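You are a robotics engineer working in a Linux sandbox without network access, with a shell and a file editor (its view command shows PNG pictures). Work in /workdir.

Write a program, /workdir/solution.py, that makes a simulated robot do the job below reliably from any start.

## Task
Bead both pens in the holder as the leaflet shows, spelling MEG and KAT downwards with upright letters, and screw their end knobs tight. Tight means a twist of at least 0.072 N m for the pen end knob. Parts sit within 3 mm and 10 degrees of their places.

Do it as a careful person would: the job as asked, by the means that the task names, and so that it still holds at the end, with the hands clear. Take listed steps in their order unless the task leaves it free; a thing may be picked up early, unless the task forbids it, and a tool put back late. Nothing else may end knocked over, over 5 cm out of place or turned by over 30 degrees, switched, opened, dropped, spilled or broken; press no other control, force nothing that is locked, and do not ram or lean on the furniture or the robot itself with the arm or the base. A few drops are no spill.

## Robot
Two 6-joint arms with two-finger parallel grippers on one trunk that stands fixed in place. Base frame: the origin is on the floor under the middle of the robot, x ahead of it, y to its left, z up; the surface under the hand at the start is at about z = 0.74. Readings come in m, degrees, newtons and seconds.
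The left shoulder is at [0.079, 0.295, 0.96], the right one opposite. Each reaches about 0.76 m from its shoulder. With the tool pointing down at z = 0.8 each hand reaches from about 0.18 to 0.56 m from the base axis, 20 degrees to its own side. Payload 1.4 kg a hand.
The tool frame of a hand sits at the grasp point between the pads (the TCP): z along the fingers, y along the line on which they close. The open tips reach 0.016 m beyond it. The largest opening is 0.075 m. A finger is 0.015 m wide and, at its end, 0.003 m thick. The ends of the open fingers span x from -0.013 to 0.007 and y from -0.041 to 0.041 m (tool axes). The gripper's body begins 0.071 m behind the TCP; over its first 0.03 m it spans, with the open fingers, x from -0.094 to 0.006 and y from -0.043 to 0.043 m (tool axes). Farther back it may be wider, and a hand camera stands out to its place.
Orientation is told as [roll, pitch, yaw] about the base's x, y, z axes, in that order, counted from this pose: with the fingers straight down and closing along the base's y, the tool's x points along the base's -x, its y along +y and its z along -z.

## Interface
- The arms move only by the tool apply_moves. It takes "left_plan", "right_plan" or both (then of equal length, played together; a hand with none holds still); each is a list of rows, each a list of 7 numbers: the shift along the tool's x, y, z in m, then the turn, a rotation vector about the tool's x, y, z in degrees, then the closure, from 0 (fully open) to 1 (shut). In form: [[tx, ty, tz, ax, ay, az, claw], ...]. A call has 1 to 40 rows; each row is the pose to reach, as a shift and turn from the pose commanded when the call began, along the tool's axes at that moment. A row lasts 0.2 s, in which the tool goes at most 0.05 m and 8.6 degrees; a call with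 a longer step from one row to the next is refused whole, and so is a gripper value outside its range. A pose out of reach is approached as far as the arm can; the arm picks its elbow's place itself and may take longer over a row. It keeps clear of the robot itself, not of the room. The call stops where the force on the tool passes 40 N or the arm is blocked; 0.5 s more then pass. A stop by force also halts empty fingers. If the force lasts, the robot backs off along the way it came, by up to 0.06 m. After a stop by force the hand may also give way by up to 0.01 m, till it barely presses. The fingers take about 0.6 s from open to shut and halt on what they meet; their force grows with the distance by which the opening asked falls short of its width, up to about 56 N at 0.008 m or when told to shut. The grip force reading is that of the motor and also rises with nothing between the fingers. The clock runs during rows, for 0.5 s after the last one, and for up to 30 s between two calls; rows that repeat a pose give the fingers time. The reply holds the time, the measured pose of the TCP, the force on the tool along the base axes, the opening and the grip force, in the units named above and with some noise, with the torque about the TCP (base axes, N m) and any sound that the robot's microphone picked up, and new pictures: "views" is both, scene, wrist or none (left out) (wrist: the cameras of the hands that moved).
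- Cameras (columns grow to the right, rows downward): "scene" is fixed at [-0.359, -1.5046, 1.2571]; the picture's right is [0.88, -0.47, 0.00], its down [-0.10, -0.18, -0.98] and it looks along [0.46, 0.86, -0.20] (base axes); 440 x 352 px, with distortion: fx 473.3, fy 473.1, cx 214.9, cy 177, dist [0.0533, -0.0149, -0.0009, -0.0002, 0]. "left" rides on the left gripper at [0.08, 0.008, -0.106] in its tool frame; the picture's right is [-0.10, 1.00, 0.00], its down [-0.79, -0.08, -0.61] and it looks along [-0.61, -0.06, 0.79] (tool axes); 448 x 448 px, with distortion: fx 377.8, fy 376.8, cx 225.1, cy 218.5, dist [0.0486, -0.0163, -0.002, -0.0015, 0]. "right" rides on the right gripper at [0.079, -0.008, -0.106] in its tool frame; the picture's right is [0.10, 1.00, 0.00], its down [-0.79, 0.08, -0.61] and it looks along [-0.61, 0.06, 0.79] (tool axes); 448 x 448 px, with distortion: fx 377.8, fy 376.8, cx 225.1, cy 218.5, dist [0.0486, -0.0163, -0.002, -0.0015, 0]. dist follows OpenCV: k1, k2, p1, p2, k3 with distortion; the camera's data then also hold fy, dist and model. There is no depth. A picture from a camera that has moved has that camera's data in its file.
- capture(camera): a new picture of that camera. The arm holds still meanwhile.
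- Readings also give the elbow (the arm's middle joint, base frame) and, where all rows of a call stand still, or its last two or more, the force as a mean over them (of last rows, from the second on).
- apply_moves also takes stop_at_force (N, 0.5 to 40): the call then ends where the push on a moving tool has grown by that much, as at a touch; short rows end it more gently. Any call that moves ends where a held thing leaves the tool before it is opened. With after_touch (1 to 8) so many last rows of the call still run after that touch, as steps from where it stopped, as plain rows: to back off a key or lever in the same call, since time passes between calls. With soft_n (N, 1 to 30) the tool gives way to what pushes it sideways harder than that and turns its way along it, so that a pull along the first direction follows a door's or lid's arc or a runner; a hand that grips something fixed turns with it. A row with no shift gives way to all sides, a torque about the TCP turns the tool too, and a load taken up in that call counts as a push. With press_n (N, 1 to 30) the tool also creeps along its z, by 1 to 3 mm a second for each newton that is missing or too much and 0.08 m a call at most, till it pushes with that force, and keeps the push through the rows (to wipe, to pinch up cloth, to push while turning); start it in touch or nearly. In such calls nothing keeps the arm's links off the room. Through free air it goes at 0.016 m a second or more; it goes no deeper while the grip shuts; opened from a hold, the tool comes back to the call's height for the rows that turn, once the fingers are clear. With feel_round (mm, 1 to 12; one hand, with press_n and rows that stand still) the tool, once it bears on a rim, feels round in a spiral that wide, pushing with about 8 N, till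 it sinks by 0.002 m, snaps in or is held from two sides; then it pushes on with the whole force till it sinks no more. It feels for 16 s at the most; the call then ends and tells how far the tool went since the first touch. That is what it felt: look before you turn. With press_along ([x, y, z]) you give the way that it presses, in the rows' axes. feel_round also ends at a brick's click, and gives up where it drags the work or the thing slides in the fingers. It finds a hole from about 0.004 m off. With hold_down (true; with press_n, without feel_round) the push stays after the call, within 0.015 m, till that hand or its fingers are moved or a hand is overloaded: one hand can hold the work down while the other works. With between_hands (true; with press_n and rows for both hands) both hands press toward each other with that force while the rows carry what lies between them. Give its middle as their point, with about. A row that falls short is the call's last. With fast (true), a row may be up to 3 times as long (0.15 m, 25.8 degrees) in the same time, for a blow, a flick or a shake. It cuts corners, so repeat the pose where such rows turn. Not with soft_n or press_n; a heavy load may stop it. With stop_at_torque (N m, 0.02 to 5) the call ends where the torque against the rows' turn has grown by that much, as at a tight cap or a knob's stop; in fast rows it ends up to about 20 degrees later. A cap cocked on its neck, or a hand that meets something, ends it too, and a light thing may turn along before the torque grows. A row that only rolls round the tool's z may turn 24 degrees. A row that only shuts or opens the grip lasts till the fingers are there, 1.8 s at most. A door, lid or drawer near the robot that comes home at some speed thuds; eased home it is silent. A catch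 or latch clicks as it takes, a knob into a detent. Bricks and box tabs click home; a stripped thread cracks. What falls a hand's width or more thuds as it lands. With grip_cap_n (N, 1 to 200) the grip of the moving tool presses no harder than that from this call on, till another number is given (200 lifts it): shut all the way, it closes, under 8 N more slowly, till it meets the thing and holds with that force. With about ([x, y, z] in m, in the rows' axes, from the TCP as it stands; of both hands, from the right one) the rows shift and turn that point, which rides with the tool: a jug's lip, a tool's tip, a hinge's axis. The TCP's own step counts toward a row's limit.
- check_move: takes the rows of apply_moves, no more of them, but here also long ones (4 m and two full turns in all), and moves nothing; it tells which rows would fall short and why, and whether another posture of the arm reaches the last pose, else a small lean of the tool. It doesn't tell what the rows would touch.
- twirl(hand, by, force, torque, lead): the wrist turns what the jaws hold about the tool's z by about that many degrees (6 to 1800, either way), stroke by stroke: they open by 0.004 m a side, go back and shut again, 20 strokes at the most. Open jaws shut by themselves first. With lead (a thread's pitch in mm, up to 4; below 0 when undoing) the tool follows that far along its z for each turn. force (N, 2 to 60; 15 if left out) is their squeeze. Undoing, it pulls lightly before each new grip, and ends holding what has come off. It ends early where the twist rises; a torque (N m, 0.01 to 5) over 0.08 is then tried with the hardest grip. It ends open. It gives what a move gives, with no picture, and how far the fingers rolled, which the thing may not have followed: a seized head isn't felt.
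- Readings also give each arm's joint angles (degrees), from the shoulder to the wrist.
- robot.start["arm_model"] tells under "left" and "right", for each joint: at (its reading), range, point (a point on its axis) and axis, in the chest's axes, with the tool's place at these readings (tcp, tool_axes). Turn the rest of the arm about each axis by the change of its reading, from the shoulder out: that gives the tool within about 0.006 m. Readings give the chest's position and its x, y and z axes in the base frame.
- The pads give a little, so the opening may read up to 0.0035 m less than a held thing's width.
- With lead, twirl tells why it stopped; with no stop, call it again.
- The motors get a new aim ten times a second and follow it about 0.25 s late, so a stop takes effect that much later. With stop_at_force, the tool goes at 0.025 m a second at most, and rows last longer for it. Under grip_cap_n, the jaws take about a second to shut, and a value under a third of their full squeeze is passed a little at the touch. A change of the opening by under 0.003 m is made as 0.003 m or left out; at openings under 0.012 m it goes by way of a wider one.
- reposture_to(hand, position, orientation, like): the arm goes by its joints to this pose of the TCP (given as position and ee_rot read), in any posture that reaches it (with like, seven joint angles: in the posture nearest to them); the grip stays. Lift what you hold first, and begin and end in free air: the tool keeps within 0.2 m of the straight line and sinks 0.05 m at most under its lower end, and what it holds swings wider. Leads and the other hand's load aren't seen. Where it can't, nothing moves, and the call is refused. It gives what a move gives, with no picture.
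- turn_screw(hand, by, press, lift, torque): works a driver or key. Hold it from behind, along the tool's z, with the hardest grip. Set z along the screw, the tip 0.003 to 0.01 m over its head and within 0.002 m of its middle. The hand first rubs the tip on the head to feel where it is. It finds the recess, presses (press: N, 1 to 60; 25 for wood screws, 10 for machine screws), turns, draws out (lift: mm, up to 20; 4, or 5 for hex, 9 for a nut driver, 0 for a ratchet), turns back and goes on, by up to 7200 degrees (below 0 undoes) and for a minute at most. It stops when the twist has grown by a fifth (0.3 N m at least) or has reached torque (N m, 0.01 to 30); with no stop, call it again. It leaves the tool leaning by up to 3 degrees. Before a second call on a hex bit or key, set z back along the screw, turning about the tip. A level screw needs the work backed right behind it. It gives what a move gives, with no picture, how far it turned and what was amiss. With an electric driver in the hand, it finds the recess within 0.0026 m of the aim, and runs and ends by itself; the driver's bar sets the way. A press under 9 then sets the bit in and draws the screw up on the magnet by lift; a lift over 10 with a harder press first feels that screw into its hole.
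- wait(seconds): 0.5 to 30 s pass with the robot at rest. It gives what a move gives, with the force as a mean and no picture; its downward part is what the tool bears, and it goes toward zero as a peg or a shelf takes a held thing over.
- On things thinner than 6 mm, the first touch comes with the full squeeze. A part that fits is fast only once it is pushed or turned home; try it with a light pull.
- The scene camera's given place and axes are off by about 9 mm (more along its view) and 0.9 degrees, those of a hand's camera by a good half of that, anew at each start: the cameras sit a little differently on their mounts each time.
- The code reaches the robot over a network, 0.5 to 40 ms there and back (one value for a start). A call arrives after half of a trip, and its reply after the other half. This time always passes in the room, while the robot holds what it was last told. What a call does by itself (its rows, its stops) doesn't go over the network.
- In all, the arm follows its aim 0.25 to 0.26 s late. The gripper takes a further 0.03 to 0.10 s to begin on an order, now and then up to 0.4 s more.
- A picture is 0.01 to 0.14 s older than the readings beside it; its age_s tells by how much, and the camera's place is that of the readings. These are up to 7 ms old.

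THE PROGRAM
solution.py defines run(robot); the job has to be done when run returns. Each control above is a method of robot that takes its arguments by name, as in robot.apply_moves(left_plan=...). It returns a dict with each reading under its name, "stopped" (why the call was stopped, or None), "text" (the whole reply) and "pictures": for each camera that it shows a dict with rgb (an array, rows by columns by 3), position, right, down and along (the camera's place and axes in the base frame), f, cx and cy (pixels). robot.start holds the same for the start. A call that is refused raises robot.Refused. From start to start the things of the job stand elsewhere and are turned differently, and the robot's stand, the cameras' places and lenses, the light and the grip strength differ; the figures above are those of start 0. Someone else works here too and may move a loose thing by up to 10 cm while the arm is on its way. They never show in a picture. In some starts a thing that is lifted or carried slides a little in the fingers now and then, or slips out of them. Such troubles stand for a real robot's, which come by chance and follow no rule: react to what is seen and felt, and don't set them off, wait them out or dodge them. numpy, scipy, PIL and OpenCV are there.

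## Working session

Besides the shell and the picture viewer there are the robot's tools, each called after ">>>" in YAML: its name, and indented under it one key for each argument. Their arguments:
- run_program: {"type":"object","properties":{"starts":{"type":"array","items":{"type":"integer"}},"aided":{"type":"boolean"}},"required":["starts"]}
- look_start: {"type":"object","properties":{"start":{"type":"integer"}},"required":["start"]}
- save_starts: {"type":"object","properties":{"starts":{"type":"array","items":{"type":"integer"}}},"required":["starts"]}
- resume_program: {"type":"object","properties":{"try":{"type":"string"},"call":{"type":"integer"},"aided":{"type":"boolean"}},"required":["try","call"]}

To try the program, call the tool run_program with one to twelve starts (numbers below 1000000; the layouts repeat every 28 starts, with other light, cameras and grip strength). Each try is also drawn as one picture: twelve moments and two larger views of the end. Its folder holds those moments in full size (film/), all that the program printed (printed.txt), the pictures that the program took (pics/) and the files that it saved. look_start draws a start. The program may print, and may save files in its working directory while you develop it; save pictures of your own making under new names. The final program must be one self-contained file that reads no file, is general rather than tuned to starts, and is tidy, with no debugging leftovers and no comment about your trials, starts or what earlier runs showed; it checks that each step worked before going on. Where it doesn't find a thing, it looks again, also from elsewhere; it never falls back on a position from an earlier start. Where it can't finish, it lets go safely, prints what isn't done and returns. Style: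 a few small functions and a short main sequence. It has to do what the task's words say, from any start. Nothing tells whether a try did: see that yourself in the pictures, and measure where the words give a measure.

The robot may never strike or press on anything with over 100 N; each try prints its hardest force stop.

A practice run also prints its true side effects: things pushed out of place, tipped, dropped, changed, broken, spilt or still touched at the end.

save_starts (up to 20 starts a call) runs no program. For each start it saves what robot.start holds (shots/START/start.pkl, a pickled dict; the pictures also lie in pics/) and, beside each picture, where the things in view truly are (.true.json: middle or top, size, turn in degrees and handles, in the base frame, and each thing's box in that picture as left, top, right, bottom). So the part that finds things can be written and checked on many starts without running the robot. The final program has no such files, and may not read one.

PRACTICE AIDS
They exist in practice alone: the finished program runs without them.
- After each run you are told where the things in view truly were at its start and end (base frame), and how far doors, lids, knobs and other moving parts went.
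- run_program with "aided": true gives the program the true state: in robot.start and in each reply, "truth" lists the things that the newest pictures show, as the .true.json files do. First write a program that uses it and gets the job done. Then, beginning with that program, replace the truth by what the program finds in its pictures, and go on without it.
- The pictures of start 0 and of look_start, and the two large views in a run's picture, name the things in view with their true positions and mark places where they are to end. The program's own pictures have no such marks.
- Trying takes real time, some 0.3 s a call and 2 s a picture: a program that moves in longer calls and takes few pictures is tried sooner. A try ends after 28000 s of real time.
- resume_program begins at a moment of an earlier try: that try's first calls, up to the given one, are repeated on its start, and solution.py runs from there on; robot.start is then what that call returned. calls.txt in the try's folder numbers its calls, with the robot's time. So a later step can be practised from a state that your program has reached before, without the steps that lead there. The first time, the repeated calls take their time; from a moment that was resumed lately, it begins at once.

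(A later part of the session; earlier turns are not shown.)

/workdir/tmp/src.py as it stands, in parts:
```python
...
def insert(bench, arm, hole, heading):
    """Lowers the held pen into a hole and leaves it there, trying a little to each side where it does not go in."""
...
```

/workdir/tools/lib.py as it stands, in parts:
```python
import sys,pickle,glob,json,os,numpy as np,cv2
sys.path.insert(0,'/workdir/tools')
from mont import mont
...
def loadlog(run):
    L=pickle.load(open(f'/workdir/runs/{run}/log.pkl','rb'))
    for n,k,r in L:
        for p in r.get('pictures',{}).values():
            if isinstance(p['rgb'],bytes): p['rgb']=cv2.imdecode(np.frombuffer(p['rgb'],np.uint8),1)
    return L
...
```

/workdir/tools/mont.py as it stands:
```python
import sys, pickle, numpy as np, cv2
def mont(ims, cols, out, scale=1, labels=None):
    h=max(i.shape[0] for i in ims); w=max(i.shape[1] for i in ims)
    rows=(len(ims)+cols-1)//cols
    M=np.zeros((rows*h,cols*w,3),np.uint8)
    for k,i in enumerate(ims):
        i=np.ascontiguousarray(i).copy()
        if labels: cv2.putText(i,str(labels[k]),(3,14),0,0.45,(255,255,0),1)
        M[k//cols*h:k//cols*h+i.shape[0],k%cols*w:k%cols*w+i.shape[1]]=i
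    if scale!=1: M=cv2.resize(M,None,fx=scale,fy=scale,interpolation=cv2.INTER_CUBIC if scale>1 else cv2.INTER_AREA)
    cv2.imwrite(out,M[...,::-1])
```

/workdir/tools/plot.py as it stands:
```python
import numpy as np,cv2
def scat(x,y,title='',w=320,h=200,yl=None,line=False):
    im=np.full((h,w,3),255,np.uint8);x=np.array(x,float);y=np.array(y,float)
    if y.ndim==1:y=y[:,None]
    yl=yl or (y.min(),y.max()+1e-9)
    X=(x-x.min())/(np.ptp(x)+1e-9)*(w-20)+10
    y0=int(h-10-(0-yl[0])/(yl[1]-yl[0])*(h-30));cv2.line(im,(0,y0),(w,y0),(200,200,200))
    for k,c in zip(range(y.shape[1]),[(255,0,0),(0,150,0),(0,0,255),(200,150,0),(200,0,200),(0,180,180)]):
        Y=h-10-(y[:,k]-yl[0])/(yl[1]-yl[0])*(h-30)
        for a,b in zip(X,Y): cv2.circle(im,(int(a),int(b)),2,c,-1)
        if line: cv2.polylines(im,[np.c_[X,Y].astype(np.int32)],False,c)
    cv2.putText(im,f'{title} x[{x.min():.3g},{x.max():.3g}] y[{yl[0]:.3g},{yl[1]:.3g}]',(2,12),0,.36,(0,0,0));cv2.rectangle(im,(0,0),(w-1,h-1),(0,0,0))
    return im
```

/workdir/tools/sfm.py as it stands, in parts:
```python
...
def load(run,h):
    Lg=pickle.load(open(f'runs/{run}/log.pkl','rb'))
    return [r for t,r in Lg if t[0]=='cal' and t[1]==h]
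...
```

>>> run_program:
  starts: [28,29,33,34,35,36,40,41]
  aided: true

```text
start 28: the program ran to its end; ended at 1835 s after 1096 calls; force stops 0; side effects: none; picture: runs/024_start28/film.png
truly, at the start (base frame, m): pink pen middle [0.516, 0.257, 0.823], turned -96.0 degrees; white round bead middle [0.706, 0.102, 0.747], turned 161.0 degrees; green letter bead middle [0.696, -0.199, 0.747], turned -121.0 degrees; yellow letter bead middle [0.45, -0.105, 0.747], turned 19.0 degrees; red letter bead middle [0.378, 0.082, 0.747], turned -138.0 degrees; white round bead middle [0.385, -0.187, 0.747], turned 59.0 degrees; teal pen middle [0.448, 0.268, 0.823], turned -96.0 degrees; black round bead middle [0.447, 0.077, 0.747], turned 81.0 degrees; blue letter bead middle [0.7, -0.094, 0.747], turned 81.0 degrees; purple letter bead middle [0.387, -0.061, 0.747], turned -94.0 degrees; orange letter bead middle [0.407, -0.224, 0.747], turned 67.0 degrees; black round bead middle [0.497, 0.141, 0.747], turned -140.0 degrees; pen end knob middle [0.503, -0.048, 0.756], turned 90.0 degrees; pen end knob middle [0.503, -0.162, 0.756], turned 90.0 degrees; pen rack middle [0.481, 0.261, 0.76], turned -96.0 degrees; teal round bead middle [0.541, -0.086, 0.755], turned 90.0 degrees
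truly, at the end (base frame, m): pink pen middle [0.556, 0.14, 0.823], turned -90.0 degrees; white round bead middle [0.557, 0.14, 0.831], turned -144.0 degrees; green letter bead middle [0.558, 0.14, 0.845], turned 0.0 degrees; yellow letter bead middle [0.558, 0.14, 0.859], turned 90.0 degrees; red letter bead middle [0.558, 0.14, 0.873], turned -89.0 degrees; white round bead middle [0.385, -0.187, 0.747], turned 59.0 degrees; teal pen middle [0.555, 0.061, 0.823], turned -90.0 degrees; black round bead middle [0.447, 0.077, 0.747], turned 81.0 degrees; blue letter bead middle [0.556, 0.062, 0.845], turned 180.0 degrees; purple letter bead middle [0.556, 0.062, 0.859], turned -90.0 degrees; orange letter bead middle [0.556, 0.063, 0.873], turned 90.0 degrees; black round bead middle [0.556, 0.062, 0.831], turned -138.0 degrees; pen end knob middle [0.503, -0.048, 0.756], turned 90.0 degrees; pen end knob middle [0.503, -0.162, 0.756], turned 90.0 degrees; pen rack middle [0.481, 0.262, 0.76], turned -97.0 degrees
Trying again, as no white piece was found within reach.
Trying again, as no white piece was found within reach.
Trying again, as no white piece was found within reach.
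Trying again, as no white piece was found within reach.
Stopping, as the white piece is not in its place. Not done: the white bead onto the pink pen; the black bead onto the teal pen.
real 2779 s; pictures 455

start 29: the program ran to its end; ended at 363 s after 287 calls; force stops 0; side effects: none; picture: runs/024_start29/film.png
truly, at the start (base frame, m): pink pen middle [0.527, 0.211, 0.823], turned -92.0 degrees; white round bead middle [0.559, -0.064, 0.755], turned 59.0 degrees; green letter bead middle [0.645, -0.15, 0.747], turned -4.0 degrees; yellow letter bead middle [0.505, -0.158, 0.755], turned 164.0 degrees; red letter bead middle [0.565, 0.095, 0.747], turned 101.0 degrees; white round bead middle [0.537, -0.255, 0.747], turned -73.0 degrees; teal pen middle [0.458, 0.216, 0.823], turned -92.0 degrees; black round bead middle [0.602, 0.16, 0.747], turned -121.0 degrees; blue letter bead middle [0.384, -0.142, 0.747], turned 98.0 degrees; purple letter bead middle [0.613, 0.066, 0.747], turned -39.0 degrees; orange letter bead middle [0.36, -0.237, 0.747], turned -76.0 degrees; black round bead middle [0.629, -0.002, 0.747], turned -19.0 degrees; pen end knob middle [0.462, -0.075, 0.756], turned 14.0 degrees; pen end knob middle [0.466, -0.255, 0.747], turned 14.0 degrees; pen rack middle [0.492, 0.212, 0.76], turned -92.0 degrees; brown leather cuff middle [0.53, -0.412, 0.759], turned 0.0 degrees
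truly, at the end (base frame, m): pink pen middle [0.504, 0.09, 0.823], turned -90.0 degrees; white round bead middle [0.274, -0.058, 0.747], turned 88.0 degrees; green letter bead middle [0.645, -0.15, 0.747], turned -4.0 degrees; yellow letter bead middle [0.505, -0.158, 0.755], turned 164.0 degrees; white round bead middle [0.537, -0.255, 0.747], turned -73.0 degrees; teal pen middle [0.505, 0.01, 0.823], turned -150.0 degrees; black round bead middle [0.602, 0.16, 0.747], turned -121.0 degrees; blue letter bead middle [0.384, -0.142, 0.747], turned 98.0 degrees; purple letter bead middle [0.613, 0.066, 0.747], turned -39.0 degrees; orange letter bead middle [0.36, -0.237, 0.747], turned -76.0 degrees; black round bead middle [0.506, 0.01, 0.831], turned -50.0 degrees; pen end knob middle [0.462, -0.075, 0.756], turned 13.0 degrees; pen end knob middle [0.466, -0.255, 0.747], turned 14.0 degrees; pen rack middle [0.493, 0.212, 0.76], turned -92.0 degrees; black leather cuff middle [0.53, -0.328, 0.759], turned 0.0 degrees
Trying again, as the white piece does not go onto the pink pen.
Stopping, as the right arm was held up on its way. Not done: the black bead onto the teal pen; the green bead onto the pink pen.
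real 636 s; pictures 100

start 33: the program ran to its end; ended at 549 s after 354 calls; force stops 0; side effects: none; picture: runs/024_start33/film.png
truly, at the start (base frame, m): pink pen middle [0.444, 0.227, 0.823], turned -78.0 degrees; white round bead middle [0.253, -0.013, 0.747], turned -62.0 degrees; green letter bead middle [0.603, -0.206, 0.747], turned 6.0 degrees; yellow letter bead middle [0.62, -0.139, 0.747], turned -166.0 degrees; red letter bead middle [0.436, 0.045, 0.747], turned 74.0 degrees; white round bead middle [0.586, -0.282, 0.747], turned -84.0 degrees; teal pen middle [0.376, 0.215, 0.823], turned -78.0 degrees; black round bead middle [0.435, 0.135, 0.747], turned 33.0 degrees; blue letter bead middle [0.615, -0.242, 0.747], turned -107.0 degrees; purple letter bead middle [0.341, 0.135, 0.747], turned -133.0 degrees; orange letter bead middle [0.31, -0.227, 0.747], turned 154.0 degrees; black round bead middle [0.612, -0.004, 0.747], turned -15.0 degrees; pen end knob middle [0.421, -0.103, 0.756], turned 95.0 degrees; pen end knob middle [0.43, -0.217, 0.756], turned 95.0 degrees; pen rack middle [0.41, 0.219, 0.76], turned -78.0 degrees; brown leather cuff middle [0.53, -0.412, 0.759], turned 0.0 degrees
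truly, at the end (base frame, m): pink pen middle [0.505, 0.09, 0.823], turned -150.0 degrees; white round bead middle [0.308, -0.067, 0.747], turned -63.0 degrees; green letter bead middle [0.603, -0.206, 0.747], turned 6.0 degrees; yellow letter bead middle [0.62, -0.139, 0.747], turned -166.0 degrees; red letter bead middle [0.436, 0.045, 0.747], turned 74.0 degrees; white round bead middle [0.586, -0.282, 0.747], turned -84.0 degrees; teal pen middle [0.505, 0.01, 0.823], turned -150.0 degrees; black round bead middle [0.505, 0.01, 0.831], turned 45.0 degrees; blue letter bead middle [0.615, -0.242, 0.747], turned -107.0 degrees; purple letter bead middle [0.341, 0.135, 0.747], turned -133.0 degrees; orange letter bead middle [0.31, -0.227, 0.747], turned 154.0 degrees; black round bead middle [0.612, -0.004, 0.747], turned -15.0 degrees; pen end knob middle [0.421, -0.103, 0.756], turned 95.0 degrees; pen end knob middle [0.43, -0.217, 0.756], turned 95.0 degrees; teal round bead middle [0.462, -0.138, 0.755], turned 95.0 degrees; bead peg board middle [0.483, -0.156, 0.746], turned -85.0 degrees
Trying again, as no pink piece was found within reach.
Trying again, as the left arm was held up on its way.
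Stopping, as the left arm was held up on its way. Not done: the black bead onto the teal pen; the green bead onto the pink pen.
s().get('experiment', _run)(_REC)
    ~~~~~~~~~~~~~~~~~~~~~~~~~~~~~~~~~^^^^^^
  File "solution.py", line 1568, in run
    let_go(bench)
    ~~~~~~^^^^^^^
  File "solution.py", line 1304, in let_go
    park(bench)
    ~~~~^^^^^^^
  File "solution.py", line 1038, in park
    travel(bench, arm, resting(arm))
    ~~~~~~^^^^^^^^^^^^^^^^^^^^^^^^^^
  File "solution.py", line 1032, in travel
    raise Trouble(f"the {arm.name} arm was held up on its way")
sol.Trouble: the left arm was held up on its way

real 833 s; pictures 141

start 34: the program ran to its end; ended at 266 s after 166 calls; force stops 0; side effects: none; picture: runs/024_start34/film.png
truly, at the start (base frame, m): pink pen middle [0.449, 0.179, 0.823], turned -113.0 degrees; white round bead middle [0.582, -0.081, 0.747], turned -157.0 degrees; green letter bead middle [0.317, -0.292, 0.747], turned -11.0 degrees; yellow letter bead middle [0.636, -0.238, 0.747], turned -154.0 degrees; red letter bead middle [0.414, 0.025, 0.747], turned -38.0 degrees; white round bead middle [0.454, -0.32, 0.747], turned 68.0 degrees; teal pen middle [0.386, 0.209, 0.823], turned -113.0 degrees; black round bead middle [0.627, 0.008, 0.747], turned -135.0 degrees; blue letter bead middle [0.549, -0.332, 0.747], turned 78.0 degrees; purple letter bead middle [0.566, 0.057, 0.747], turned 99.0 degrees; orange letter bead middle [0.415, -0.247, 0.747], turned -62.0 degrees; black round bead middle [0.633, -0.092, 0.747], turned 143.0 degrees; pen end knob middle [0.453, -0.148, 0.756], turned 90.0 degrees; pen end knob middle [0.453, -0.262, 0.756], turned 90.0 degrees; teal round bead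 middle [0.491, -0.186, 0.755], turned 90.0 degrees; bead peg board middle [0.51, -0.205, 0.746], turned -90.0 degrees
truly, at the end (base frame, m): pink pen middle [0.505, 0.04, 0.823], turned -90.0 degrees; white round bead middle [0.506, 0.04, 0.831], turned 140.0 degrees; green letter bead middle [0.317, -0.292, 0.747], turned -11.0 degrees; yellow letter bead middle [0.636, -0.238, 0.747], turned -154.0 degrees; red letter bead middle [0.414, 0.025, 0.747], turned -38.0 degrees; white round bead middle [0.454, -0.32, 0.747], turned 68.0 degrees; teal pen middle [0.505, -0.04, 0.823], turned -150.0 degrees; black round bead middle [0.638, 0.009, 0.748], turned -71.0 degrees; blue letter bead middle [0.549, -0.332, 0.747], turned 78.0 degrees; purple letter bead middle [0.566, 0.057, 0.747], turned 99.0 degrees; orange letter bead middle [0.415, -0.247, 0.747], turned -62.0 degrees; black round bead middle [0.633, -0.092, 0.747], turned 143.0 degrees; pen end knob middle [0.453, -0.148, 0.756], turned 90.0 degrees; pen end knob middle [0.453, -0.262, 0.756], turned 90.0 degrees; pen rack middle [0.416, 0.193, 0.76], turned -113.0 degrees; teal round bead middle [0.491, -0.186, 0.755], turned 90.0 degrees
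Trying again, as the left arm was held up on its way.
Stopping, as the left arm was held up on its way. Not done: the black bead onto the teal pen; the green bead onto the pink pen.
real 461 s; pictures 64

start 35: the program ran to its end; ended at 675 s after 435 calls; force stops 1, the hardest at 40 N; side effects: none; picture: runs/024_start35/film.png
truly, at the start (base frame, m): pink pen middle [0.648, 0.222, 0.823], turned -86.0 degrees; white round bead middle [0.428, 0.109, 0.747], turned -93.0 degrees; green letter bead middle [0.331, -0.155, 0.747], turned 115.0 degrees; yellow letter bead middle [0.655, -0.151, 0.747], turned -106.0 degrees; red letter bead middle [0.525, 0.279, 0.747], turned 130.0 degrees; white round bead middle [0.594, -0.182, 0.747], turned -109.0 degrees; teal pen middle [0.578, 0.22, 0.823], turned -86.0 degrees; black round bead middle [0.588, 0.082, 0.747], turned -114.0 degrees; blue letter bead middle [0.44, -0.149, 0.747], turned -123.0 degrees; purple letter bead middle [0.348, 0.14, 0.747], turned -129.0 degrees; orange letter bead middle [0.52, -0.053, 0.755], turned -45.0 degrees; black round bead middle [0.556, 0.329, 0.747], turned -103.0 degrees; pen end knob middle [0.463, 0.024, 0.756], turned 91.0 degrees; pen end knob middle [0.465, -0.09, 0.756], turned 91.0 degrees; teal round bead middle [0.502, -0.014, 0.755], turned 91.0 degrees; bead peg board middle [0.521, -0.032, 0.746], turned -89.0 degrees
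truly, at the end (base frame, m): pink pen middle [0.506, 0.19, 0.823], turned -90.0 degrees; white round bead middle [0.507, 0.19, 0.831], turned -68.0 degrees; green letter bead middle [0.507, 0.19, 0.845], turned -180.0 degrees; yellow letter bead middle [0.655, -0.151, 0.747], turned -106.0 degrees; white round bead middle [0.594, -0.182, 0.747], turned -109.0 degrees; teal pen middle [0.505, 0.11, 0.823], turned -90.0 degrees; black round bead middle [0.611, 0.087, 0.747], turned 152.0 degrees; blue letter bead middle [0.505, 0.11, 0.831], turned -90.0 degrees; purple letter bead middle [0.348, 0.14, 0.747], turned -129.0 degrees; orange letter bead middle [0.52, -0.053, 0.755], turned -45.0 degrees; pen end knob middle [0.463, 0.024, 0.756], turned 91.0 degrees; pen end knob middle [0.465, -0.09, 0.756], turned 91.0 degrees; brown leather cuff middle [0.53, -0.312, 0.759], turned 0.0 degrees; beige leather cuff middle [0.53, -0.27, 0.759], turned 0.0 degrees
Trying again, as the black piece is not in the fingers.
Trying again, as no blue piece was found within reach.
Trying again, as no blue piece was found within reach.
Trying again, as no blue piece was found within reach.
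Stopping, as the blue piece is not in its place. Not done: the blue bead onto the teal pen; the yellow bead onto the pink pen.
real 1016 s; pictures 186

start 36: the program ran to its end; ended at 1994 s after 1464 calls; force stops 1, the hardest at 40 N; side effects: none; picture: runs/024_start36/film.png
truly, at the start (base frame, m): pink pen middle [0.58, 0.235, 0.823], turned -120.0 degrees; white round bead middle [0.359, 0.025, 0.747], turned 49.0 degrees; green letter bead middle [0.359, -0.235, 0.747], turned 54.0 degrees; yellow letter bead middle [0.367, -0.133, 0.747], turned -120.0 degrees; red letter bead middle [0.442, -0.012, 0.747], turned -104.0 degrees; white round bead middle [0.409, -0.181, 0.747], turned -78.0 degrees; teal pen middle [0.522, 0.272, 0.823], turned -120.0 degrees; black round bead middle [0.601, 0.047, 0.747], turned 11.0 degrees; blue letter bead middle [0.665, -0.131, 0.747], turned 39.0 degrees; purple letter bead middle [0.572, 0.004, 0.747], turned -81.0 degrees; orange letter bead middle [0.45, -0.249, 0.747], turned 59.0 degrees; black round bead middle [0.644, 0.107, 0.747], turned 156.0 degrees; pen end knob middle [0.478, -0.073, 0.756], turned 75.0 degrees; pen end knob middle [0.468, -0.203, 0.756], turned 89.0 degrees; teal round bead middle [0.508, -0.128, 0.755], turned 89.0 degrees; bead peg board middle [0.526, -0.147, 0.746], turned -91.0 degrees
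truly, at the end (base frame, m): red letter bead middle [0.508, 0.089, 0.873], turned 74.0 degrees; white round bead middle [0.508, 0.089, 0.887], turned 130.0 degrees; teal pen middle [0.504, 0.01, 0.823], turned -150.0 degrees; black round bead middle [0.503, 0.01, 0.831], turned 70.0 degrees; blue letter bead middle [0.503, 0.01, 0.845], turned 0.0 degrees; purple letter bead middle [0.502, 0.01, 0.859], turned -179.0 degrees; orange letter bead middle [0.502, 0.01, 0.873], turned -3.0 degrees; black round bead middle [0.502, 0.01, 0.887], turned -168.0 degrees; pen end knob middle [0.593, 0.065, 0.747], turned 22.0 degrees; pen end knob middle [0.509, 0.09, 0.901], turned -127.0 degrees; black leather cuff middle [0.53, -0.328, 0.759], turned 0.0 degrees; beige leather cuff middle [0.53, -0.37, 0.759], turned 0.0 degrees
Trying again, as the purple piece does not go onto the teal pen.
Trying again, as no white piece was found within reach.
Trying again, as the knob does not come tight.
Trying again, as the hand was stopped while turning the knob.
Trying again, as the hand was stopped while turning the knob.
Trying again, as the hand was stopped while turning the knob.
Stopping, as the knob of the pink pen is not tight. Not done: a knob tight onto the pink pen; a knob tight onto the teal pen.
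real 4161 s; pictures 332

start 40: the program ran to its end; ended at 661 s after 384 calls; force stops 0; side effects: none; picture: runs/024_start40/film.png
truly, at the start (base frame, m): pink pen middle [0.649, 0.189, 0.823], turned -81.0 degrees; white round bead middle [0.421, -0.009, 0.747], turned -68.0 degrees; green letter bead middle [0.35, -0.149, 0.747], turned 104.0 degrees; yellow letter bead middle [0.496, -0.265, 0.747], turned 132.0 degrees; red letter bead middle [0.603, 0.035, 0.747], turned -54.0 degrees; white round bead middle [0.335, -0.19, 0.747], turned 47.0 degrees; teal pen middle [0.58, 0.18, 0.823], turned -81.0 degrees; black round bead middle [0.321, -0.053, 0.747], turned 44.0 degrees; blue letter bead middle [0.572, -0.264, 0.747], turned 75.0 degrees; purple letter bead middle [0.62, 0.081, 0.747], turned -48.0 degrees; orange letter bead middle [0.423, -0.127, 0.747], turned -150.0 degrees; black round bead middle [0.449, 0.065, 0.747], turned 6.0 degrees; pen end knob middle [0.37, 0.043, 0.748], turned -132.0 degrees; pen end knob middle [0.495, -0.158, 0.756], turned -87.0 degrees; teal round bead middle [0.524, -0.12, 0.755], turned 91.0 degrees; bead peg board middle [0.543, -0.139, 0.746], turned -89.0 degrees
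truly, at the end (base frame, m): pink pen middle [0.505, 0.09, 0.823], turned -90.0 degrees; white round bead middle [0.421, -0.009, 0.747], turned -68.0 degrees; green letter bead middle [0.35, -0.149, 0.747], turned 104.0 degrees; yellow letter bead middle [0.496, -0.265, 0.747], turned 132.0 degrees; red letter bead middle [0.603, 0.035, 0.747], turned -54.0 degrees; white round bead middle [0.335, -0.19, 0.747], turned 47.0 degrees; teal pen middle [0.504, 0.009, 0.823], turned -90.0 degrees; black round bead middle [0.321, -0.053, 0.747], turned 44.0 degrees; blue letter bead middle [0.572, -0.264, 0.747], turned 75.0 degrees; purple letter bead middle [0.62, 0.081, 0.747], turned -48.0 degrees; orange letter bead middle [0.423, -0.127, 0.747], turned -150.0 degrees; black round bead middle [0.504, 0.008, 0.831], turned 5.0 degrees; pen end knob middle [0.37, 0.043, 0.748], turned -132.0 degrees; pen end knob middle [0.495, -0.158, 0.756], turned -87.0 degrees; black leather cuff middle [0.53, -0.328, 0.759], turned 0.0 degrees
Trying again, as the teal pen does not go into its hole.
Trying again, as no white piece was found within reach.
Stopping, as the left arm was held up on its way. Not done: the black bead onto the teal pen; the green bead onto the pink pen.
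real 998 s; pictures 151

start 41: the program ran to its end; ended at 173 s after 84 calls; force stops 0; side effects: none; picture: runs/024_start41/film.png
truly, at the start (base frame, m): pink pen middle [0.498, 0.257, 0.823], turned -73.0 degrees; white round bead middle [0.434, 0.068, 0.747], turned -178.0 degrees; green letter bead middle [0.547, -0.254, 0.747], turned -53.0 degrees; yellow letter bead middle [0.272, -0.181, 0.747], turned 26.0 degrees; red letter bead middle [0.43, 0.142, 0.747], turned -19.0 degrees; white round bead middle [0.362, -0.212, 0.747], turned -145.0 degrees; teal pen middle [0.431, 0.24, 0.823], turned -73.0 degrees; black round bead middle [0.409, -0.069, 0.747], turned -21.0 degrees; blue letter bead middle [0.661, -0.139, 0.747], turned -177.0 degrees; purple letter bead middle [0.333, -0.033, 0.747], turned -75.0 degrees; orange letter bead middle [0.487, -0.217, 0.755], turned 167.0 degrees; black round bead middle [0.617, 0.141, 0.747], turned -36.0 degrees; pen end knob middle [0.34, -0.111, 0.748], turned 119.0 degrees; pen end knob middle [0.459, -0.206, 0.756], turned 90.0 degrees; pen rack middle [0.464, 0.247, 0.76], turned -73.0 degrees; brown leather cuff middle [0.53, -0.412, 0.759], turned 0.0 degrees
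truly, at the end (base frame, m): pink pen middle [0.498, 0.257, 0.823], turned -73.0 degrees; white round bead middle [0.434, 0.068, 0.747], turned -178.0 degrees; green letter bead middle [0.547, -0.254, 0.747], turned -53.0 degrees; yellow letter bead middle [0.272, -0.181, 0.747], turned 26.0 degrees; red letter bead middle [0.43, 0.142, 0.747], turned -19.0 degrees; white round bead middle [0.362, -0.212, 0.747], turned -145.0 degrees; teal pen middle [0.431, 0.24, 0.823], turned -73.0 degrees; black round bead middle [0.409, -0.069, 0.747], turned -21.0 degrees; blue letter bead middle [0.661, -0.139, 0.747], turned -177.0 degrees; purple letter bead middle [0.333, -0.033, 0.747], turned -75.0 degrees; orange letter bead middle [0.487, -0.217, 0.755], turned 167.0 degrees; black round bead middle [0.617, 0.141, 0.747], turned -36.0 degrees; pen end knob middle [0.34, -0.111, 0.748], turned 119.0 degrees; pen end knob middle [0.459, -0.206, 0.756], turned 90.0 degrees; pen rack middle [0.464, 0.247, 0.76], turned -73.0 degrees; black leather cuff middle [0.53, -0.328, 0.759], turned 0.0 degrees
Trying again, as the right arm was held up on its way.
Trying again, as the right arm was held up on its way.
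Trying again, as the right arm was held up on its way.
Trying again, as the right arm was held up on its way.
Stopping, as the teal piece is not in its place. Not done: the teal pen into the holder; the pink pen into the holder.
real 284 s; pictures 37
```

```bash
cd /workdir; for s in 41 34 29; do echo "=== $s"; grep -v "checkpoint\|  grasp" runs/024_start$s/notes.txt | cut -c1-260 | tail -45; done
```

```text
=== 41
[64] piece purple [ 0.3247 -0.0281  0.7475] up 1.0 1.79
[64] piece teal [ 0.4895 -0.1219  0.7542] up 1.0 1.5
[64] piece green [ 0.5423 -0.2469  0.7448] up 1.0 1.66
[64] piece blue [ 0.6547 -0.1294  0.7458] up 1.0 1.69
[64] piece black [ 0.4006 -0.0628  0.7468] up 1.0 1.38
[64] piece red [ 0.5586 -0.1604  0.7502] up 1.0 1.05
[64] piece knob [ 0.4968 -0.4787  0.7473] up 1.0 1.01
[64] piece black [ 0.4396 -0.2024  0.7505] up 0.0 1.14
[64] piece yellow [ 0.6246 -0.3637  0.7496] up 1.0 1.12
[64] piece knob [ 0.264  -0.1773  0.743 ] up 1.0 1.29
[64] piece orange [ 0.4786 -0.2117  0.7492] up 0.0 1.15
[64] piece black [ 0.3458 -0.2083  0.7412] up 1.0 0.97
[64] piece black [0.607  0.1506 0.7474] up 1.0 0.89
[64] piece black [ 0.3234 -0.1061  0.7429] up 1.0 0.84
[64] piece orange [ 0.6261 -0.4073  0.7468] up 0.0 0.57
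[64] piece black [ 0.4186 -0.3251  0.748 ] up 1.0 0.46
[64] piece black [ 0.4192 -0.3676  0.7475] up 1.0 0.76
[64] piece black [ 0.6246 -0.3217  0.7506] up 1.0 0.65
[64] STEP the teal pen into the holder
[65] TROUBLE the right arm was held up on its way
[68] sits teal black [0.9 2.6 3.1] 0.51 true (array([-65., 222.,  -1.]), 'yaw', -73.0, 1, 'tilt', 2, 0)
[68] NOT SEATED
[70] TROUBLE the right arm was held up on its way
[73] sits teal black [0.7 1.2 2.3] 0.55 true (array([-65., 222.,  -1.]), 'yaw', -73.0, 1, 'tilt', 2, 0)
[73] NOT SEATED
[75] TROUBLE the right arm was held up on its way
[78] sits teal black [0.7 0.4 3.8] 0.52 true (array([-65., 222.,  -1.]), 'yaw', -73.0, 1, 'tilt', 2, 0)
[78] NOT SEATED
[80] TROUBLE the right arm was held up on its way
[83] sits teal black [0.6 1.2 2.3] 0.55 true (array([-65., 222.,  -1.]), 'yaw', -73.0, 1, 'tilt', 2, 0)
[83] NOT SEATED
[83] GIVING UP Traceback (most recent call last):
  File "solution.py", line 1563, in run
    work(bench, steps)
    ~~~~^^^^^^^^^^^^^^
  File "solution.py", line 1551, in work
    step(bench, name)
    ~~~~^^^^^^^^^^^^^
  File "solution.py", line 1369, in seat_pen
    place(bench, goal, lambda: insert(bench, fetch(bench, name, socket), socket, bench.heading))
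    ~~~~~^^^^^^^^^^^^^^^^^^^^^^^^^^^^^^^^^^^^^^^^^^^^^^^^^^^^^^^^^^^^^^^^^^^^^^^^^^^^^^^^^^^^^^^
  File "solution.py", line 1363, in place
    raise Trouble(f"the {goal.name} piece is not in its place")
sol.Trouble: the teal piece is not in its place

=== 34
[164] TROUBLE the left arm was held up on its way
[165] GIVING UP Traceback (most recent call last):
  File "solution.py", line 1355, in place
    put()
    ~~~^^
  File "solution.py", line 1437, in <lambda>
    place(bench, bead, lambda: thread(bench, pen, bead.name))
                               ~~~~~~^^^^^^^^^^^^^^^^^^^^^^^
  File "solution.py", line 1421, in thread
    arm = fetch(bench, name, bench.sockets[pen.name])
  File "solution.py", line 1280, in fetch
    pick(bench, arm, piece, tool)
    ~~~~^^^^^^^^^^^^^^^^^^^^^^^^^
  File "solution.py", line 1181, in pick
    travel(bench, arm, pose(approach_to(piece, tool)) @ tool, but=None if piece.shape is PEN else piece)
    ~~~~~~^^^^^^^^^^^^^^^^^^^^^^^^^^^^^^^^^^^^^^^^^^^^^^^^^^^^^^^^^^^^^^^^^^^^^^^^^^^^^^^^^^^^^^^^^^^^^^
  File "solution.py", line 1032, in travel
    raise Trouble(f"the {arm.name} arm was held up on its way")
sol.Trouble: the left arm was held up on its way

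During handling of the above exception, another exception occurred:

Traceback (most recent call last):
  File "solution.py", line 1563, in run
    work(bench, steps)
    ~~~~^^^^^^^^^^^^^^
  File "solution.py", line 1551, in work
    step(bench, name)
    ~~~~^^^^^^^^^^^^^
  File "solution.py", line 1437, in add_bead
    place(bench, bead, lambda: thread(bench, pen, bead.name))
    ~~~~~^^^^^^^^^^^^^^^^^^^^^^^^^^^^^^^^^^^^^^^^^^^^^^^^^^^^
  File "solution.py", line 1359, in place
    let_go(bench)
    ~~~~~~^^^^^^^
  File "solution.py", line 1304, in let_go
    park(bench)
    ~~~~^^^^^^^
  File "solution.py", line 1038, in park
    travel(bench, arm, resting(arm))
    ~~~~~~^^^^^^^^^^^^^^^^^^^^^^^^^^
  File "solution.py", line 1032, in travel
    raise Trouble(f"the {arm.name} arm was held up on its way")
sol.Trouble: the left arm was held up on its way

=== 29
[254]   right rod [-0.1  0.8 -0.8] 0.93 piece [0. 0. 0.] 1.59
[254]   left rod [ 0.2 -0.8 -0.1] 1.23 piece [-1.8 -1.5  2.5] 1.11
[254]  way [  1.9   0.5 -14.8] misfit [0.5] true (array([  2.,   0., -14.]), 'yaw', -51.0, 'tilt', 1, 0)
[259] hold black [ 1.6  0.6 10. ] moved [ 0.  -0.   0.  -0.   0.6  0. ] 1.51 0.015 true (array([ 5., -5.,  2.]), 'yaw', -51.0, -30, 'tilt', 3, 1)
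[260]   right rod [-1.2  2.7 -1.4] 0.82 piece [0. 0. 0.] 1.51
[260]   left rod [ 0.1 -0.5 -0.1] 1.18 piece [-2.1 -1.5  2.7] 1.23
[260]  way [-0.8  2.  -4. ] misfit [0.1] true (array([ 0.,  1., -3.]), 'yaw', -51.0, 'tilt', 3, 0)
[263] hold black [ 1.6  0.7 10. ] moved [ 0.   0.   0.  -0.   0.4 -0. ] 1.57 0.015 true (array([ 5., -4.,  2.]), 'yaw', -51.0, -30, 'tilt', 3, 0)
[264]   right rod [-0.1  1.9 -2.2] 1.09 piece [0. 0. 0.] 1.57
[264]   left rod [-0.3  0.1  0.5] 1.17 piece [-1.9 -1.6  3. ] 1.31
[264]  way [ 0.6 -0.9 -4.6] misfit [0.2] true (array([ 1., -2., -3.]), 'yaw', -51.0, 'tilt', 3, 0)
[271] hold black [ 1.6  0.7 10. ] moved [-0.  0. -0.  0. -0.  0.] 1.58 0.015 true (array([ 4., -4.,  2.]), 'yaw', -51.0, -30, 'tilt', 4, 0)
[272]   right rod [1.  1.  0.6] 0.95 piece [0. 0. 0.] 1.58
[272]   left rod [ 0.4 -0.6  0.1] 1.15 piece [-1.9 -1.5  2.9] 1.32
[272]  way [ 0.8 -0.4 -3.3] misfit [2.] true (array([ 1., -1., -3.]), 'yaw', -51.0, 'tilt', 4, 0)
[275] hold black [ 1.6  0.7 10. ] moved [-0. -0.  0. -0. -0.  0.] 1.56 0.015 true (array([ 4., -3.,  2.]), 'yaw', -51.0, -30, 'tilt', 4, 0)
[276]   right rod [0.4 0.6 2. ] 1.0 piece [0. 0. 0.] 1.56
[276]   left rod [ 0.5 -0.7 -0. ] 1.1 piece [-2.1 -1.5  2.6] 1.21
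[276]  way [-0.1 -0.6 -3.5] misfit [2.6] true (array([ 0., -2., -4.]), 'yaw', -51.0, 'tilt', 4, 0)
[277] lower [-0.   0.3  0.5] [0.0, 0.5, 1.2] False
[278] hold black [1.5 0.7 9.9] moved [-0.  -0.  -0.   0.   0.2 -0. ] 1.57 0.015 true (array([ 4., -3.,  2.]), 'yaw', -51.0, -30, 'tilt', 4, 0)
[279]   right rod [-1.1  0.3 -0.2] 0.71 piece [0. 0. 0.] 1.57
[279]   left rod [ 0.6 -0.5 -0.1] 0.96 piece [-1.6 -1.3  2.3] 1.4
[279]  way [-0.5 -0.6 12.5] misfit [1.] true (array([ 0., -1., 13.]), 'yaw', -51.0, 'tilt', 4, 0)
[280] lower [-0.2 -0.5 44.9] [0.3, -0.9, 0.3] False
[283] GIVING UP Traceback (most recent call last):
  File "solution.py", line 1563, in run
    work(bench, steps)
    ~~~~^^^^^^^^^^^^^^
  File "solution.py", line 1551, in work
    step(bench, name)
    ~~~~^^^^^^^^^^^^^
  File "solution.py", line 1437, in add_bead
    place(bench, bead, lambda: thread(bench, pen, bead.name))
    ~~~~~^^^^^^^^^^^^^^^^^^^^^^^^^^^^^^^^^^^^^^^^^^^^^^^^^^^^
  File "solution.py", line 1360, in place
    if sits(bench, goal):
       ~~~~^^^^^^^^^^^^^
  File "solution.py", line 1342, in sits
    travel(bench, arm, viewpoints(bench, arm, goal.middle, 1.3 * NEAR, 45 * DEG, [bench.heading])[0])
    ~~~~~~^^^^^^^^^^^^^^^^^^^^^^^^^^^^^^^^^^^^^^^^^^^^^^^^^^^^^^^^^^^^^^^^^^^^^^^^^^^^^^^^^^^^^^^^^^^
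  File "solution.py", line 1032, in travel
    raise Trouble(f"the {arm.name} arm was held up on its way")
sol.Trouble: the right arm was held up on its way
```

```bash
cd /workdir && cat tools/lib.py | head -80; cat parts/20_kin.py; cat > tools/calls.py <<'EOF'
import sys; sys.path.insert(0,'/workdir/tools')
from lib import *
run=sys.argv[1]; lo,hi=int(sys.argv[2]),int(sys.argv[3])
import pickle
log=pickle.load(open(f'/workdir/runs/{run}/log.pkl','rb'))
base=log[0][1].get('base',0)
for i,(n,k,r) in enumerate(log):
    if lo<=i+base<=hi:
        side=[s for s in('left','right') if f'{s}_plan' in k]
        s=side[0] if side else 'left'
        rows=k.get(f'{s}_plan',[])
        print(i+base,n,s,len(rows),np.round(rows[-1],3).tolist() if rows else '',{a:b for a,b in k.items() if 'plan' not in a},'stopped',r.get('stopped'),'pos',r[f'{s}_position'],'J',np.delete(r[f'{s}_joint angles'],2).tolist(),'F',r[f'{s}_force'],'w',r[f'{s}_grip_width'])
        if len(sys.argv)>4: print('    ',r['text'][:int(sys.argv[4])].replace('\n',' | '))
EOF
python3 tools/calls.py 024_start41 62 66 400; python3 tools/calls.py 024_start34 162 165 400;  python3 tools/calls.py 024_start29 281 284 400
```

```text
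import sys,pickle,glob,json,os,numpy as np,cv2
sys.path.insert(0,'/workdir/tools')
from mont import mont
from plot import scat
np.set_printoptions(precision=4,suppress=True,linewidth=220)
def loadlog(run):
    L=pickle.load(open(f'/workdir/runs/{run}/log.pkl','rb'))
    for n,k,r in L:
        for p in r.get('pictures',{}).values():
            if isinstance(p['rgb'],bytes): p['rgb']=cv2.imdecode(np.frombuffer(p['rgb'],np.uint8),1)
    return L
def source():
    return ''.join(open(f).read() for f in sorted(glob.glob('/workdir/parts/*.py')))
def use(g):
    open('/workdir/tmp/src.py','w').write(source())
    exec(compile(source(),'/workdir/tmp/src.py','exec'),g)
    g.setdefault('note',lambda *a:None); g.setdefault('checkpoint',lambda *a:None); [g.setdefault(k,lambda *a:None) for k in ('true_offset','true_way','true_things')]
def flip(im): return np.ascontiguousarray(im[::-1,::-1])
class FakeRobot:
    def __init__(s,start): s.start=start
def survey_of(run,g):
    """arms, shots, truth of a recorded run"""
    L=loadlog(run);rb=FakeRobot(L[0][2]);arms=[g['Arm'](rb,'left'),g['Arm'](rb,'right')];shots=[];truth={}
    for n,k,r in L:
        for t in r.get('truth',[]): truth[(t['name'],tuple(np.round(t['centre'],2)))]=t
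        if n=='start': continue
        for a in arms:
            if a.name in r.get('pictures',{}): a.reading=r;shots.append(g['Shot'](a,r['pictures'][a.name]))
    return arms,shots,list(truth.values())
S12=[0,3,4,7,9,10,11,19,22,24,25,26]
N12=[1,5,6,8,12,13,14,15,16,17,18,20]
def runof(s): return f'010_start{s}' if s in S12 else f'011_start{s}'
def drawparts(im,sh,parts,frame,g,col=(255,0,0),sc=1):
    for part in parts:
        hull=cv2.convexHull(((sh.pixels(g['carry'](frame,part))+.5)*sc-.5).astype(np.float32))
        cv2.polylines(im,[np.round(hull*16).astype(np.int32)],True,col,1,cv2.LINE_AA,4)
def shape_of(t,g):
    n=t['name']
    return g['CUBE'] if 'letter' in n else g['ROUND'] if 'round' in n else g['KNOB'] if 'knob' in n else None
def savecal(s,arms,shots,truth):
    for a in arms: a.robot=a.reading=None
    for x in shots:
        for k in ('lab','slopes','clear'): x.__dict__.pop(k,None)
    pickle.dump((arms,shots,truth),open(f'/workdir/tmp/cal_{s}.pkl','wb'))
def loadcal(s): return pickle.load(open(f'/workdir/tmp/cal_{s}.pkl','rb'))
def rigid(A,B):
    from scipy.spatial.transform import Rotation
    a,b=A.mean(0),B.mean(0);R=Rotation.align_vectors(B-b,A-a)[0]
    return R,b-a,(R.apply(A-a)+b-B)
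def goldshots(s,g):
    """survey shots with cameras anchored on the truth"""
    arms,shots,truth=survey_of(runof(s),g);G=pickle.load(open(f'/workdir/tmp/goldC_{s}.pkl','rb'))
    for a,m in zip(arms,G[4]): a.mount=m
    for x,c in zip(shots,G[0]): x.tool=c@np.linalg.inv(x.arm.mount)
    return arms,shots,truth
def loadck(run,n,g):
    import types
    m=types.ModuleType('sol');m.__dict__.update(g);sys.modules['sol']=m
    class U(pickle.Unpickler):
        def persistent_load(s,i): return None
    return U(open(f'/workdir/runs/{run}/ck_{n:04d}.pkl','rb')).load()
def crop(sh,pt,r=40,sc=4,draw=(),g=None):
    u,v=np.round(sh.pixels(pt[None])[0]).astype(int)
    im=cv2.resize(sh.rgb,None,fx=sc,fy=sc,interpolation=cv2.INTER_CUBIC)
    for (parts,frame),col in zip(draw,((0,255,0),(255,0,255),(0,255,255),(255,255,0))): drawparts(im,sh,parts,frame,g,col,sc)
    im=cv2.copyMakeBorder(im,r*sc,r*sc,r*sc,r*sc,0);u=np.clip(u,0,447);v=np.clip(v,0,447)
    return flip(im[v*sc:(v+2*r)*sc,u*sc:(u+2*r)*sc])
def cks(run,tag):
    return [int(l[1:l.index(']')]) for l in open(f'/workdir/runs/{run}/notes.txt') if l.strip().endswith('checkpoint '+tag)]
def ideal_bench(L,g,pens_in=True):
    """a bench built from the true places of a layout, with ideal arms"""
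    T=pickle.load(open('/workdir/tmp/truths.pkl','rb'))[L];H=pickle.load(open('/workdir/tmp/holders.pkl','rb'))
    pose,turn,Z,Y,DEG=(g[k] for k in 'pose turn Z Y DEG'.split())
    b=g['Bench'](FakeRobot(pickle.load(open(f'/workdir/shots/{L}/start.pkl','rb'))))
    get=lambda n:[t for t in T if n in t['name']]
    if L==9: b.holder=pose((.357,.385,.786),turn(Z,45*DEG))
    else:
        hx,hy=H[L][0][:2,3] if L in H else (.505,.05)
        b.holder=pose((hx+.003,round(hy/.05)*.05,.786))
    r=get('pen rack');r=r[0] if r else dict(centre=[.52,.19,.76],yaw=-90)
# ---------------------------------------------------------------- the arms

SHOULDER, UPPER_ARM, FOREARM, WRIST = 0.02 * X, 0.264 * Z, 0.245 * X + 0.06 * Z, -0.074 * Z
HAND = np.array([-0.044, 0, -0.1663])
JOINT_AXES = (Z, Y, Y, Y, X, Z)
JOINT_RANGE = np.array([[-140, -86, -75, -176.5, -85, -115], [140, 116, 83, -3.5, 85, 115]]) * DEG


def links(base, joints):
    """The frames of the six joints and of the tool, for one posture or many."""
    offsets = (base, SHOULDER, UPPER_ARM, FOREARM, WRIST, 0 * Z)
    frames = [np.eye(4)]
    for offset, axis, angle in zip(offsets, JOINT_AXES, np.moveaxis(joints, -1, 0)):
        frames.append(frames[-1] @ pose(offset, turn(axis, angle)))
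    return frames[1:] + [frames[-1] @ pose(HAND, DOWN)]


def posture(base, tool):
    """The joint angles, elbow up, for one tool pose or many; NaN where it is too far."""
    axes = tool[..., :3, :3] @ DOWN
    wrist = tool[..., :3, 3] - axes @ HAND - base
    swing = np.arctan2(wrist[..., 1], wrist[..., 0])
    pitch, side, roll = Rotation.from_matrix(turn(Z, -swing) @ axes).as_euler("YXZ").T
    out = np.hypot(wrist[..., 0], wrist[..., 1]) - SHOULDER[0] - WRIST[2] * np.sin(pitch)
    up = wrist[..., 2] - WRIST[2] * np.cos(pitch)
    upper, fore = UPPER_ARM[2], np.linalg.norm(FOREARM)
    cosine = (out ** 2 + up ** 2 - upper ** 2 - fore ** 2) / (2 * upper * fore)
    bend = np.arccos(np.where(np.abs(cosine) <= 1, cosine, np.nan))
    shoulder = np.arctan2(out, up) - np.arctan2(fore * np.sin(bend), upper + fore * np.cos(bend))
    elbow = bend - np.arctan2(FOREARM[0], FOREARM[2])
    return np.stack([swing, shoulder, elbow, pitch - shoulder - elbow, side, roll], -1)


62 apply_moves right 7 [-0.021, -0.19, 0.01, -2.203, -4.489, -45.56, 0.25] {} stopped None pos [0.2702, -0.2405, 0.9791] J [19.2, -6.9, 110.6, 72.2, 87.8, -25.9] F [2.4, 1.1, 1.5] w 0.0561
     t: 78.9 | left_position: [0.2017, 0.3016, 1.0605] | left_ee_rot: [-0.3, -14.8, -0.5] | left_force: [-0.1, 1.3, -0.9] | left_moment: [0.0, 0.0, -0.01] | left_grip_width: 0.0561 | left_grasp_force: 0.1 | left_joint angles: [-1.0, -28.0, 0.0, 105.7, 87.5, 89.3, -1.4] | left_elbow: [-0.044, 0.2979, 1.1928] | right_position: [0.2702, -0.2405, 0.9791] | right_ee_rot: [0.2, -4.6, 45.2] | right_force: [2.4, 1.1, 1.5] | right_mom
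63 apply_moves right 1 [0.0, 0.0, 0.0, 0.0, 0.0, 0.0, 0.25] {'views': 'wrist'} stopped None pos [0.2703, -0.2406, 0.9791] J [19.2, -6.9, 110.6, 72.2, 87.9, -25.9] F [1.6, 1.3, 0.4] w 0.0561
     t: 79.6 | left_position: [0.2017, 0.3016, 1.0605] | left_ee_rot: [-0.3, -14.8, -0.4] | left_force: [-0.1, -0.7, 0.2] | left_mean force: [0.23, 0.26, -0.35] | left_moment: [0.02, -0.02, -0.05] | left_grip_width: 0.0561 | left_grasp_force: 0.0 | left_joint angles: [-1.0, -28.0, 0.0, 105.7, 87.5, 89.3, -1.4] | left_elbow: [-0.044, 0.2979, 1.1928] | right_position: [0.2703, -0.2406, 0.9791] | right_ee_rot: [0.1, -4.6, 45.2
64 apply_moves right 7 [0.085, 0.008, -0.088, 7.798, -9.893, 44.591, 0.25] {} stopped None pos [0.201, -0.3006, 1.06] J [-0.5, -28.3, 106.0, 87.4, 89.6, -0.6] F [0.2, 0.7, -0.8] w 0.0561
     t: 81.5 | left_position: [0.2017, 0.3017, 1.0605] | left_ee_rot: [-0.3, -14.8, -0.4] | left_force: [-0.2, -0.5, -0.2] | left_moment: [0.0, -0.02, -0.01] | left_grip_width: 0.0561 | left_grasp_force: 0.0 | left_joint angles: [-1.1, -28.0, 0.0, 105.7, 87.5, 89.3, -1.4] | left_elbow: [-0.044, 0.2979, 1.1928] | right_position: [0.201, -0.3006, 1.06] | right_ee_rot: [0.2, -14.9, 0.2] | right_force: [0.2, 0.7, -0.8] | right_mo
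65 apply_moves right 20 [-0.102, 0.534, 0.196, -9.449, -32.555, -12.546, 0.4] {} stopped None pos [0.3636, 0.2141, 0.9145] J [66.2, 57.0, 42.8, 46.2, 124.4, 40.8] F [-1.8, -4.9, -0.8] w 0.045
     t: 110.3 | left_position: [0.2016, 0.3017, 1.0605] | left_ee_rot: [-0.3, -14.8, -0.4] | left_force: [-0.4, -0.4, -0.2] | left_moment: [0.03, 0.03, -0.06] | left_grip_width: 0.0561 | left_grasp_force: 0.1 | left_joint angles: [-1.1, -28.0, 0.0, 105.7, 87.5, 89.3, -1.4] | left_elbow: [-0.044, 0.2979, 1.1928] | right_position: [0.3636, 0.2141, 0.9145] | right_ee_rot: [1.0, -46.9, 14.1] | right_force: [-1.8, -4.9, -0.8] | ri
66 apply_moves right 19 [0.08, -0.456, -0.315, 10.708, 29.306, 11.613, 0.4] {} stopped None pos [0.2064, -0.3011, 1.0636] J [2.0, -29.1, 105.7, 85.9, 92.7, 1.9] F [1.7, 1.8, 3.6] w 0.045
     t: 114.7 | left_position: [0.2016, 0.3016, 1.0605] | left_ee_rot: [-0.3, -14.8, -0.4] | left_force: [0.5, -0.1, -0.1] | left_moment: [0.01, -0.02, -0.04] | left_grip_width: 0.0561 | left_grasp_force: 0.1 | left_joint angles: [-1.0, -28.0, 0.0, 105.7, 87.5, 89.3, -1.4] | left_elbow: [-0.044, 0.2979, 1.1928] | right_position: [0.2064, -0.3011, 1.0636] | right_ee_rot: [-2.0, -17.6, 0.0] | right_force: [1.7, 1.8, 3.6] | righ
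162 apply_moves left 23 [-0.009, 0.01, -0.003, 23.021, 0.748, 32.781, 0.4] {} stopped None pos [0.6129, 0.0082, 0.8176] J [26.7, 65.8, 45.9, 29.9, 84.6, -3.8] F [-2.8, 1.7, 1.7] w 0.0452
     t: 258.3 | left_position: [0.6129, 0.0082, 0.8176] | left_ee_rot: [-2.4, -38.7, -31.5] | left_force: [-2.8, 1.7, 1.7] | left_moment: [0.06, 0.05, -0.04] | left_grip_width: 0.0452 | left_grasp_force: 0.1 | left_joint angles: [26.7, 65.8, 0.0, 45.9, 29.9, 84.6, -3.8] | left_elbow: [0.2929, 0.1831, 1.068] | right_position: [0.2059, -0.2927, 1.0581] | right_ee_rot: [1.5, -16.1, 0.5] | right_force: [0.2, -0.1, 0.3] | right_mo
163 apply_moves left 1 [0.0, 0.0, 0.0, 0.0, 0.0, 0.0, 0.4] {'views': 'wrist'} stopped None pos [0.6128, 0.0082, 0.8177] J [26.7, 65.8, 45.9, 29.9, 84.6, -3.8] F [0.0, 0.3, 1.2] w 0.0452
     t: 259.0 | left_position: [0.6128, 0.0082, 0.8177] | left_ee_rot: [-2.4, -38.7, -31.5] | left_force: [0.0, 0.3, 1.2] | left_mean force: [-0.8, 0.96, 1.35] | left_moment: [-0.01, 0.02, -0.06] | left_grip_width: 0.0452 | left_grasp_force: 0.1 | left_joint angles: [26.7, 65.8, 0.0, 45.9, 29.9, 84.6, -3.8] | left_elbow: [0.2929, 0.1831, 1.068] | right_position: [0.2059, -0.2927, 1.0581] | right_ee_rot: [1.5, -16.1, 0.5] | ri
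164 apply_moves left 4 [0.014, 0.001, 0.037, 6.853, 1.857, 9.385, 0.627] {} stopped None pos [0.6392, -0.0022, 0.802] J [25.4, 81.3, 19.5, 39.4, 77.7, -14.5] F [-4.8, 2.9, 16.3] w 0.0281
     t: 260.8 | left_position: [0.6392, -0.0022, 0.802] | left_ee_rot: [0.1, -41.3, -44.4] | left_force: [-4.8, 2.9, 16.3] | left_moment: [0.24, 0.12, 0.15] | left_grip_width: 0.0281 | left_grasp_force: 0.1 | left_joint angles: [25.4, 81.3, 0.0, 19.5, 39.4, 77.7, -14.5] | left_elbow: [0.3138, 0.18, 0.9999] | right_position: [0.206, -0.2926, 1.0581] | right_ee_rot: [1.5, -16.2, 0.5] | right_force: [-0.1, 0.0, -0.2] | right_mom
165 apply_moves left 19 [0.22, -0.086, -0.541, -24.112, 22.656, -44.044, 0.627] {} stopped None pos [0.2536, 0.2899, 1.0815] J [3.3, -15.7, 93.4, 87.6, 91.6, 4.6] F [1.7, 1.0, 3.2] w 0.0281
     t: 265.1 | left_position: [0.2536, 0.2899, 1.0815] | left_ee_rot: [0.4, -14.8, 1.4] | left_force: [1.7, 1.0, 3.2] | left_moment: [0.0, 0.01, -0.03] | left_grip_width: 0.0281 | left_grasp_force: 0.0 | left_joint angles: [3.3, -15.7, 0.0, 93.4, 87.6, 91.6, 4.6] | left_elbow: [0.0093, 0.3029, 1.2139] | left hand out of reach, approached as far as the arm can: row 18 (row 18: joint 4 at its end (1 is at the shoulder); 
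281 apply_moves right 1 [0.0, 0.0, 0.0, 0.0, 0.0, 0.0, 0.627] {'grip_cap_n': 200} stopped None pos [0.5, 0.0147, 0.8937] J [42.1, 39.2, 79.2, 24.9, 118.5, 28.7] F [0.5, 0.7, 0.5] w 0.0282
     t: 352.8 | left_position: [0.4317, 0.104, 0.9828] | left_ee_rot: [1.3, -50.6, -55.3] | left_force: [-0.6, 0.3, 0.8] | left_mean force: [-0.88, 0.6, 0.0] | left_moment: [0.02, 0.03, 0.0] | left_grip_width: 0.0082 | left_grasp_force: 0.0 | left_joint angles: [20.4, 2.6, 0.0, 112.5, 19.5, 64.9, -23.7] | left_elbow: [0.0902, 0.2889, 1.2238] | right_position: [0.5, 0.0147, 0.8937] | right_ee_rot: [-4.0, -45.1, 5.4] | right_fo
282 apply_moves right 4 [0.01, 0.001, -0.032, -0.064, 0.039, 0.027, 0.627] {} stopped None pos [0.5, 0.0147, 0.8936] J [42.1, 39.2, 79.2, 24.9, 118.5, 28.7] F [0.7, 0.4, 0.8] w 0.0282
     t: 353.6 | left_position: [0.4317, 0.104, 0.9828] | left_ee_rot: [1.3, -50.6, -55.3] | left_force: [-1.5, 0.5, -0.3] | left_moment: [0.03, -0.02, 0.03] | left_grip_width: 0.0082 | left_grasp_force: 0.0 | left_joint angles: [20.4, 2.6, 0.0, 112.5, 19.5, 64.9, -23.7] | left_elbow: [0.0902, 0.2889, 1.2238] | right_position: [0.5, 0.0147, 0.8936] | right_ee_rot: [-4.0, -45.1, 5.4] | right_force: [0.7, 0.4, 0.8] | right_momen
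283 apply_moves right 2 [0.008, -0.003, -0.045, -3.992, -1.245, -3.73, 0.4] {} stopped None pos [0.5, 0.0147, 0.8938] J [42.1, 39.2, 79.2, 24.9, 118.5, 28.7] F [-0.5, -0.4, 0.1] w 0.0451
     t: 355.0 | left_position: [0.4317, 0.1039, 0.9828] | left_ee_rot: [1.3, -50.6, -55.3] | left_force: [0.1, 1.0, 0.8] | left_moment: [0.0, 0.02, 0.03] | left_grip_width: 0.0082 | left_grasp_force: 0.0 | left_joint angles: [20.4, 2.6, 0.0, 112.5, 19.5, 64.9, -23.7] | left_elbow: [0.0902, 0.2889, 1.2238] | right_position: [0.5, 0.0147, 0.8938] | right_ee_rot: [-3.9, -45.1, 5.4] | right_force: [-0.5, -0.4, 0.1] | right_moment
284 apply_moves left 1 [0.0, 0.0, 0.0, 0.0, 0.0, 0.0, 0.627] {'grip_cap_n': 200} stopped None pos [0.4317, 0.104, 0.9829] J [20.4, 2.6, 112.5, 19.5, 64.9, -23.7] F [0.1, 0.1, -0.1] w 0.0282
     t: 355.9 | left_position: [0.4317, 0.104, 0.9829] | left_ee_rot: [1.3, -50.6, -55.3] | left_force: [0.1, 0.1, -0.1] | left_mean force: [0.0, -0.06, -0.09] | left_moment: [0.03, 0.01, -0.02] | left_grip_width: 0.0282 | left_grasp_force: 0.2 | left_joint angles: [20.4, 2.6, 0.0, 112.5, 19.5, 64.9, -23.7] | left_elbow: [0.0902, 0.2889, 1.2238] | right_position: [0.5, 0.0147, 0.8938] | right_ee_rot: [-3.9, -45.1, 5.4] | righ
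```

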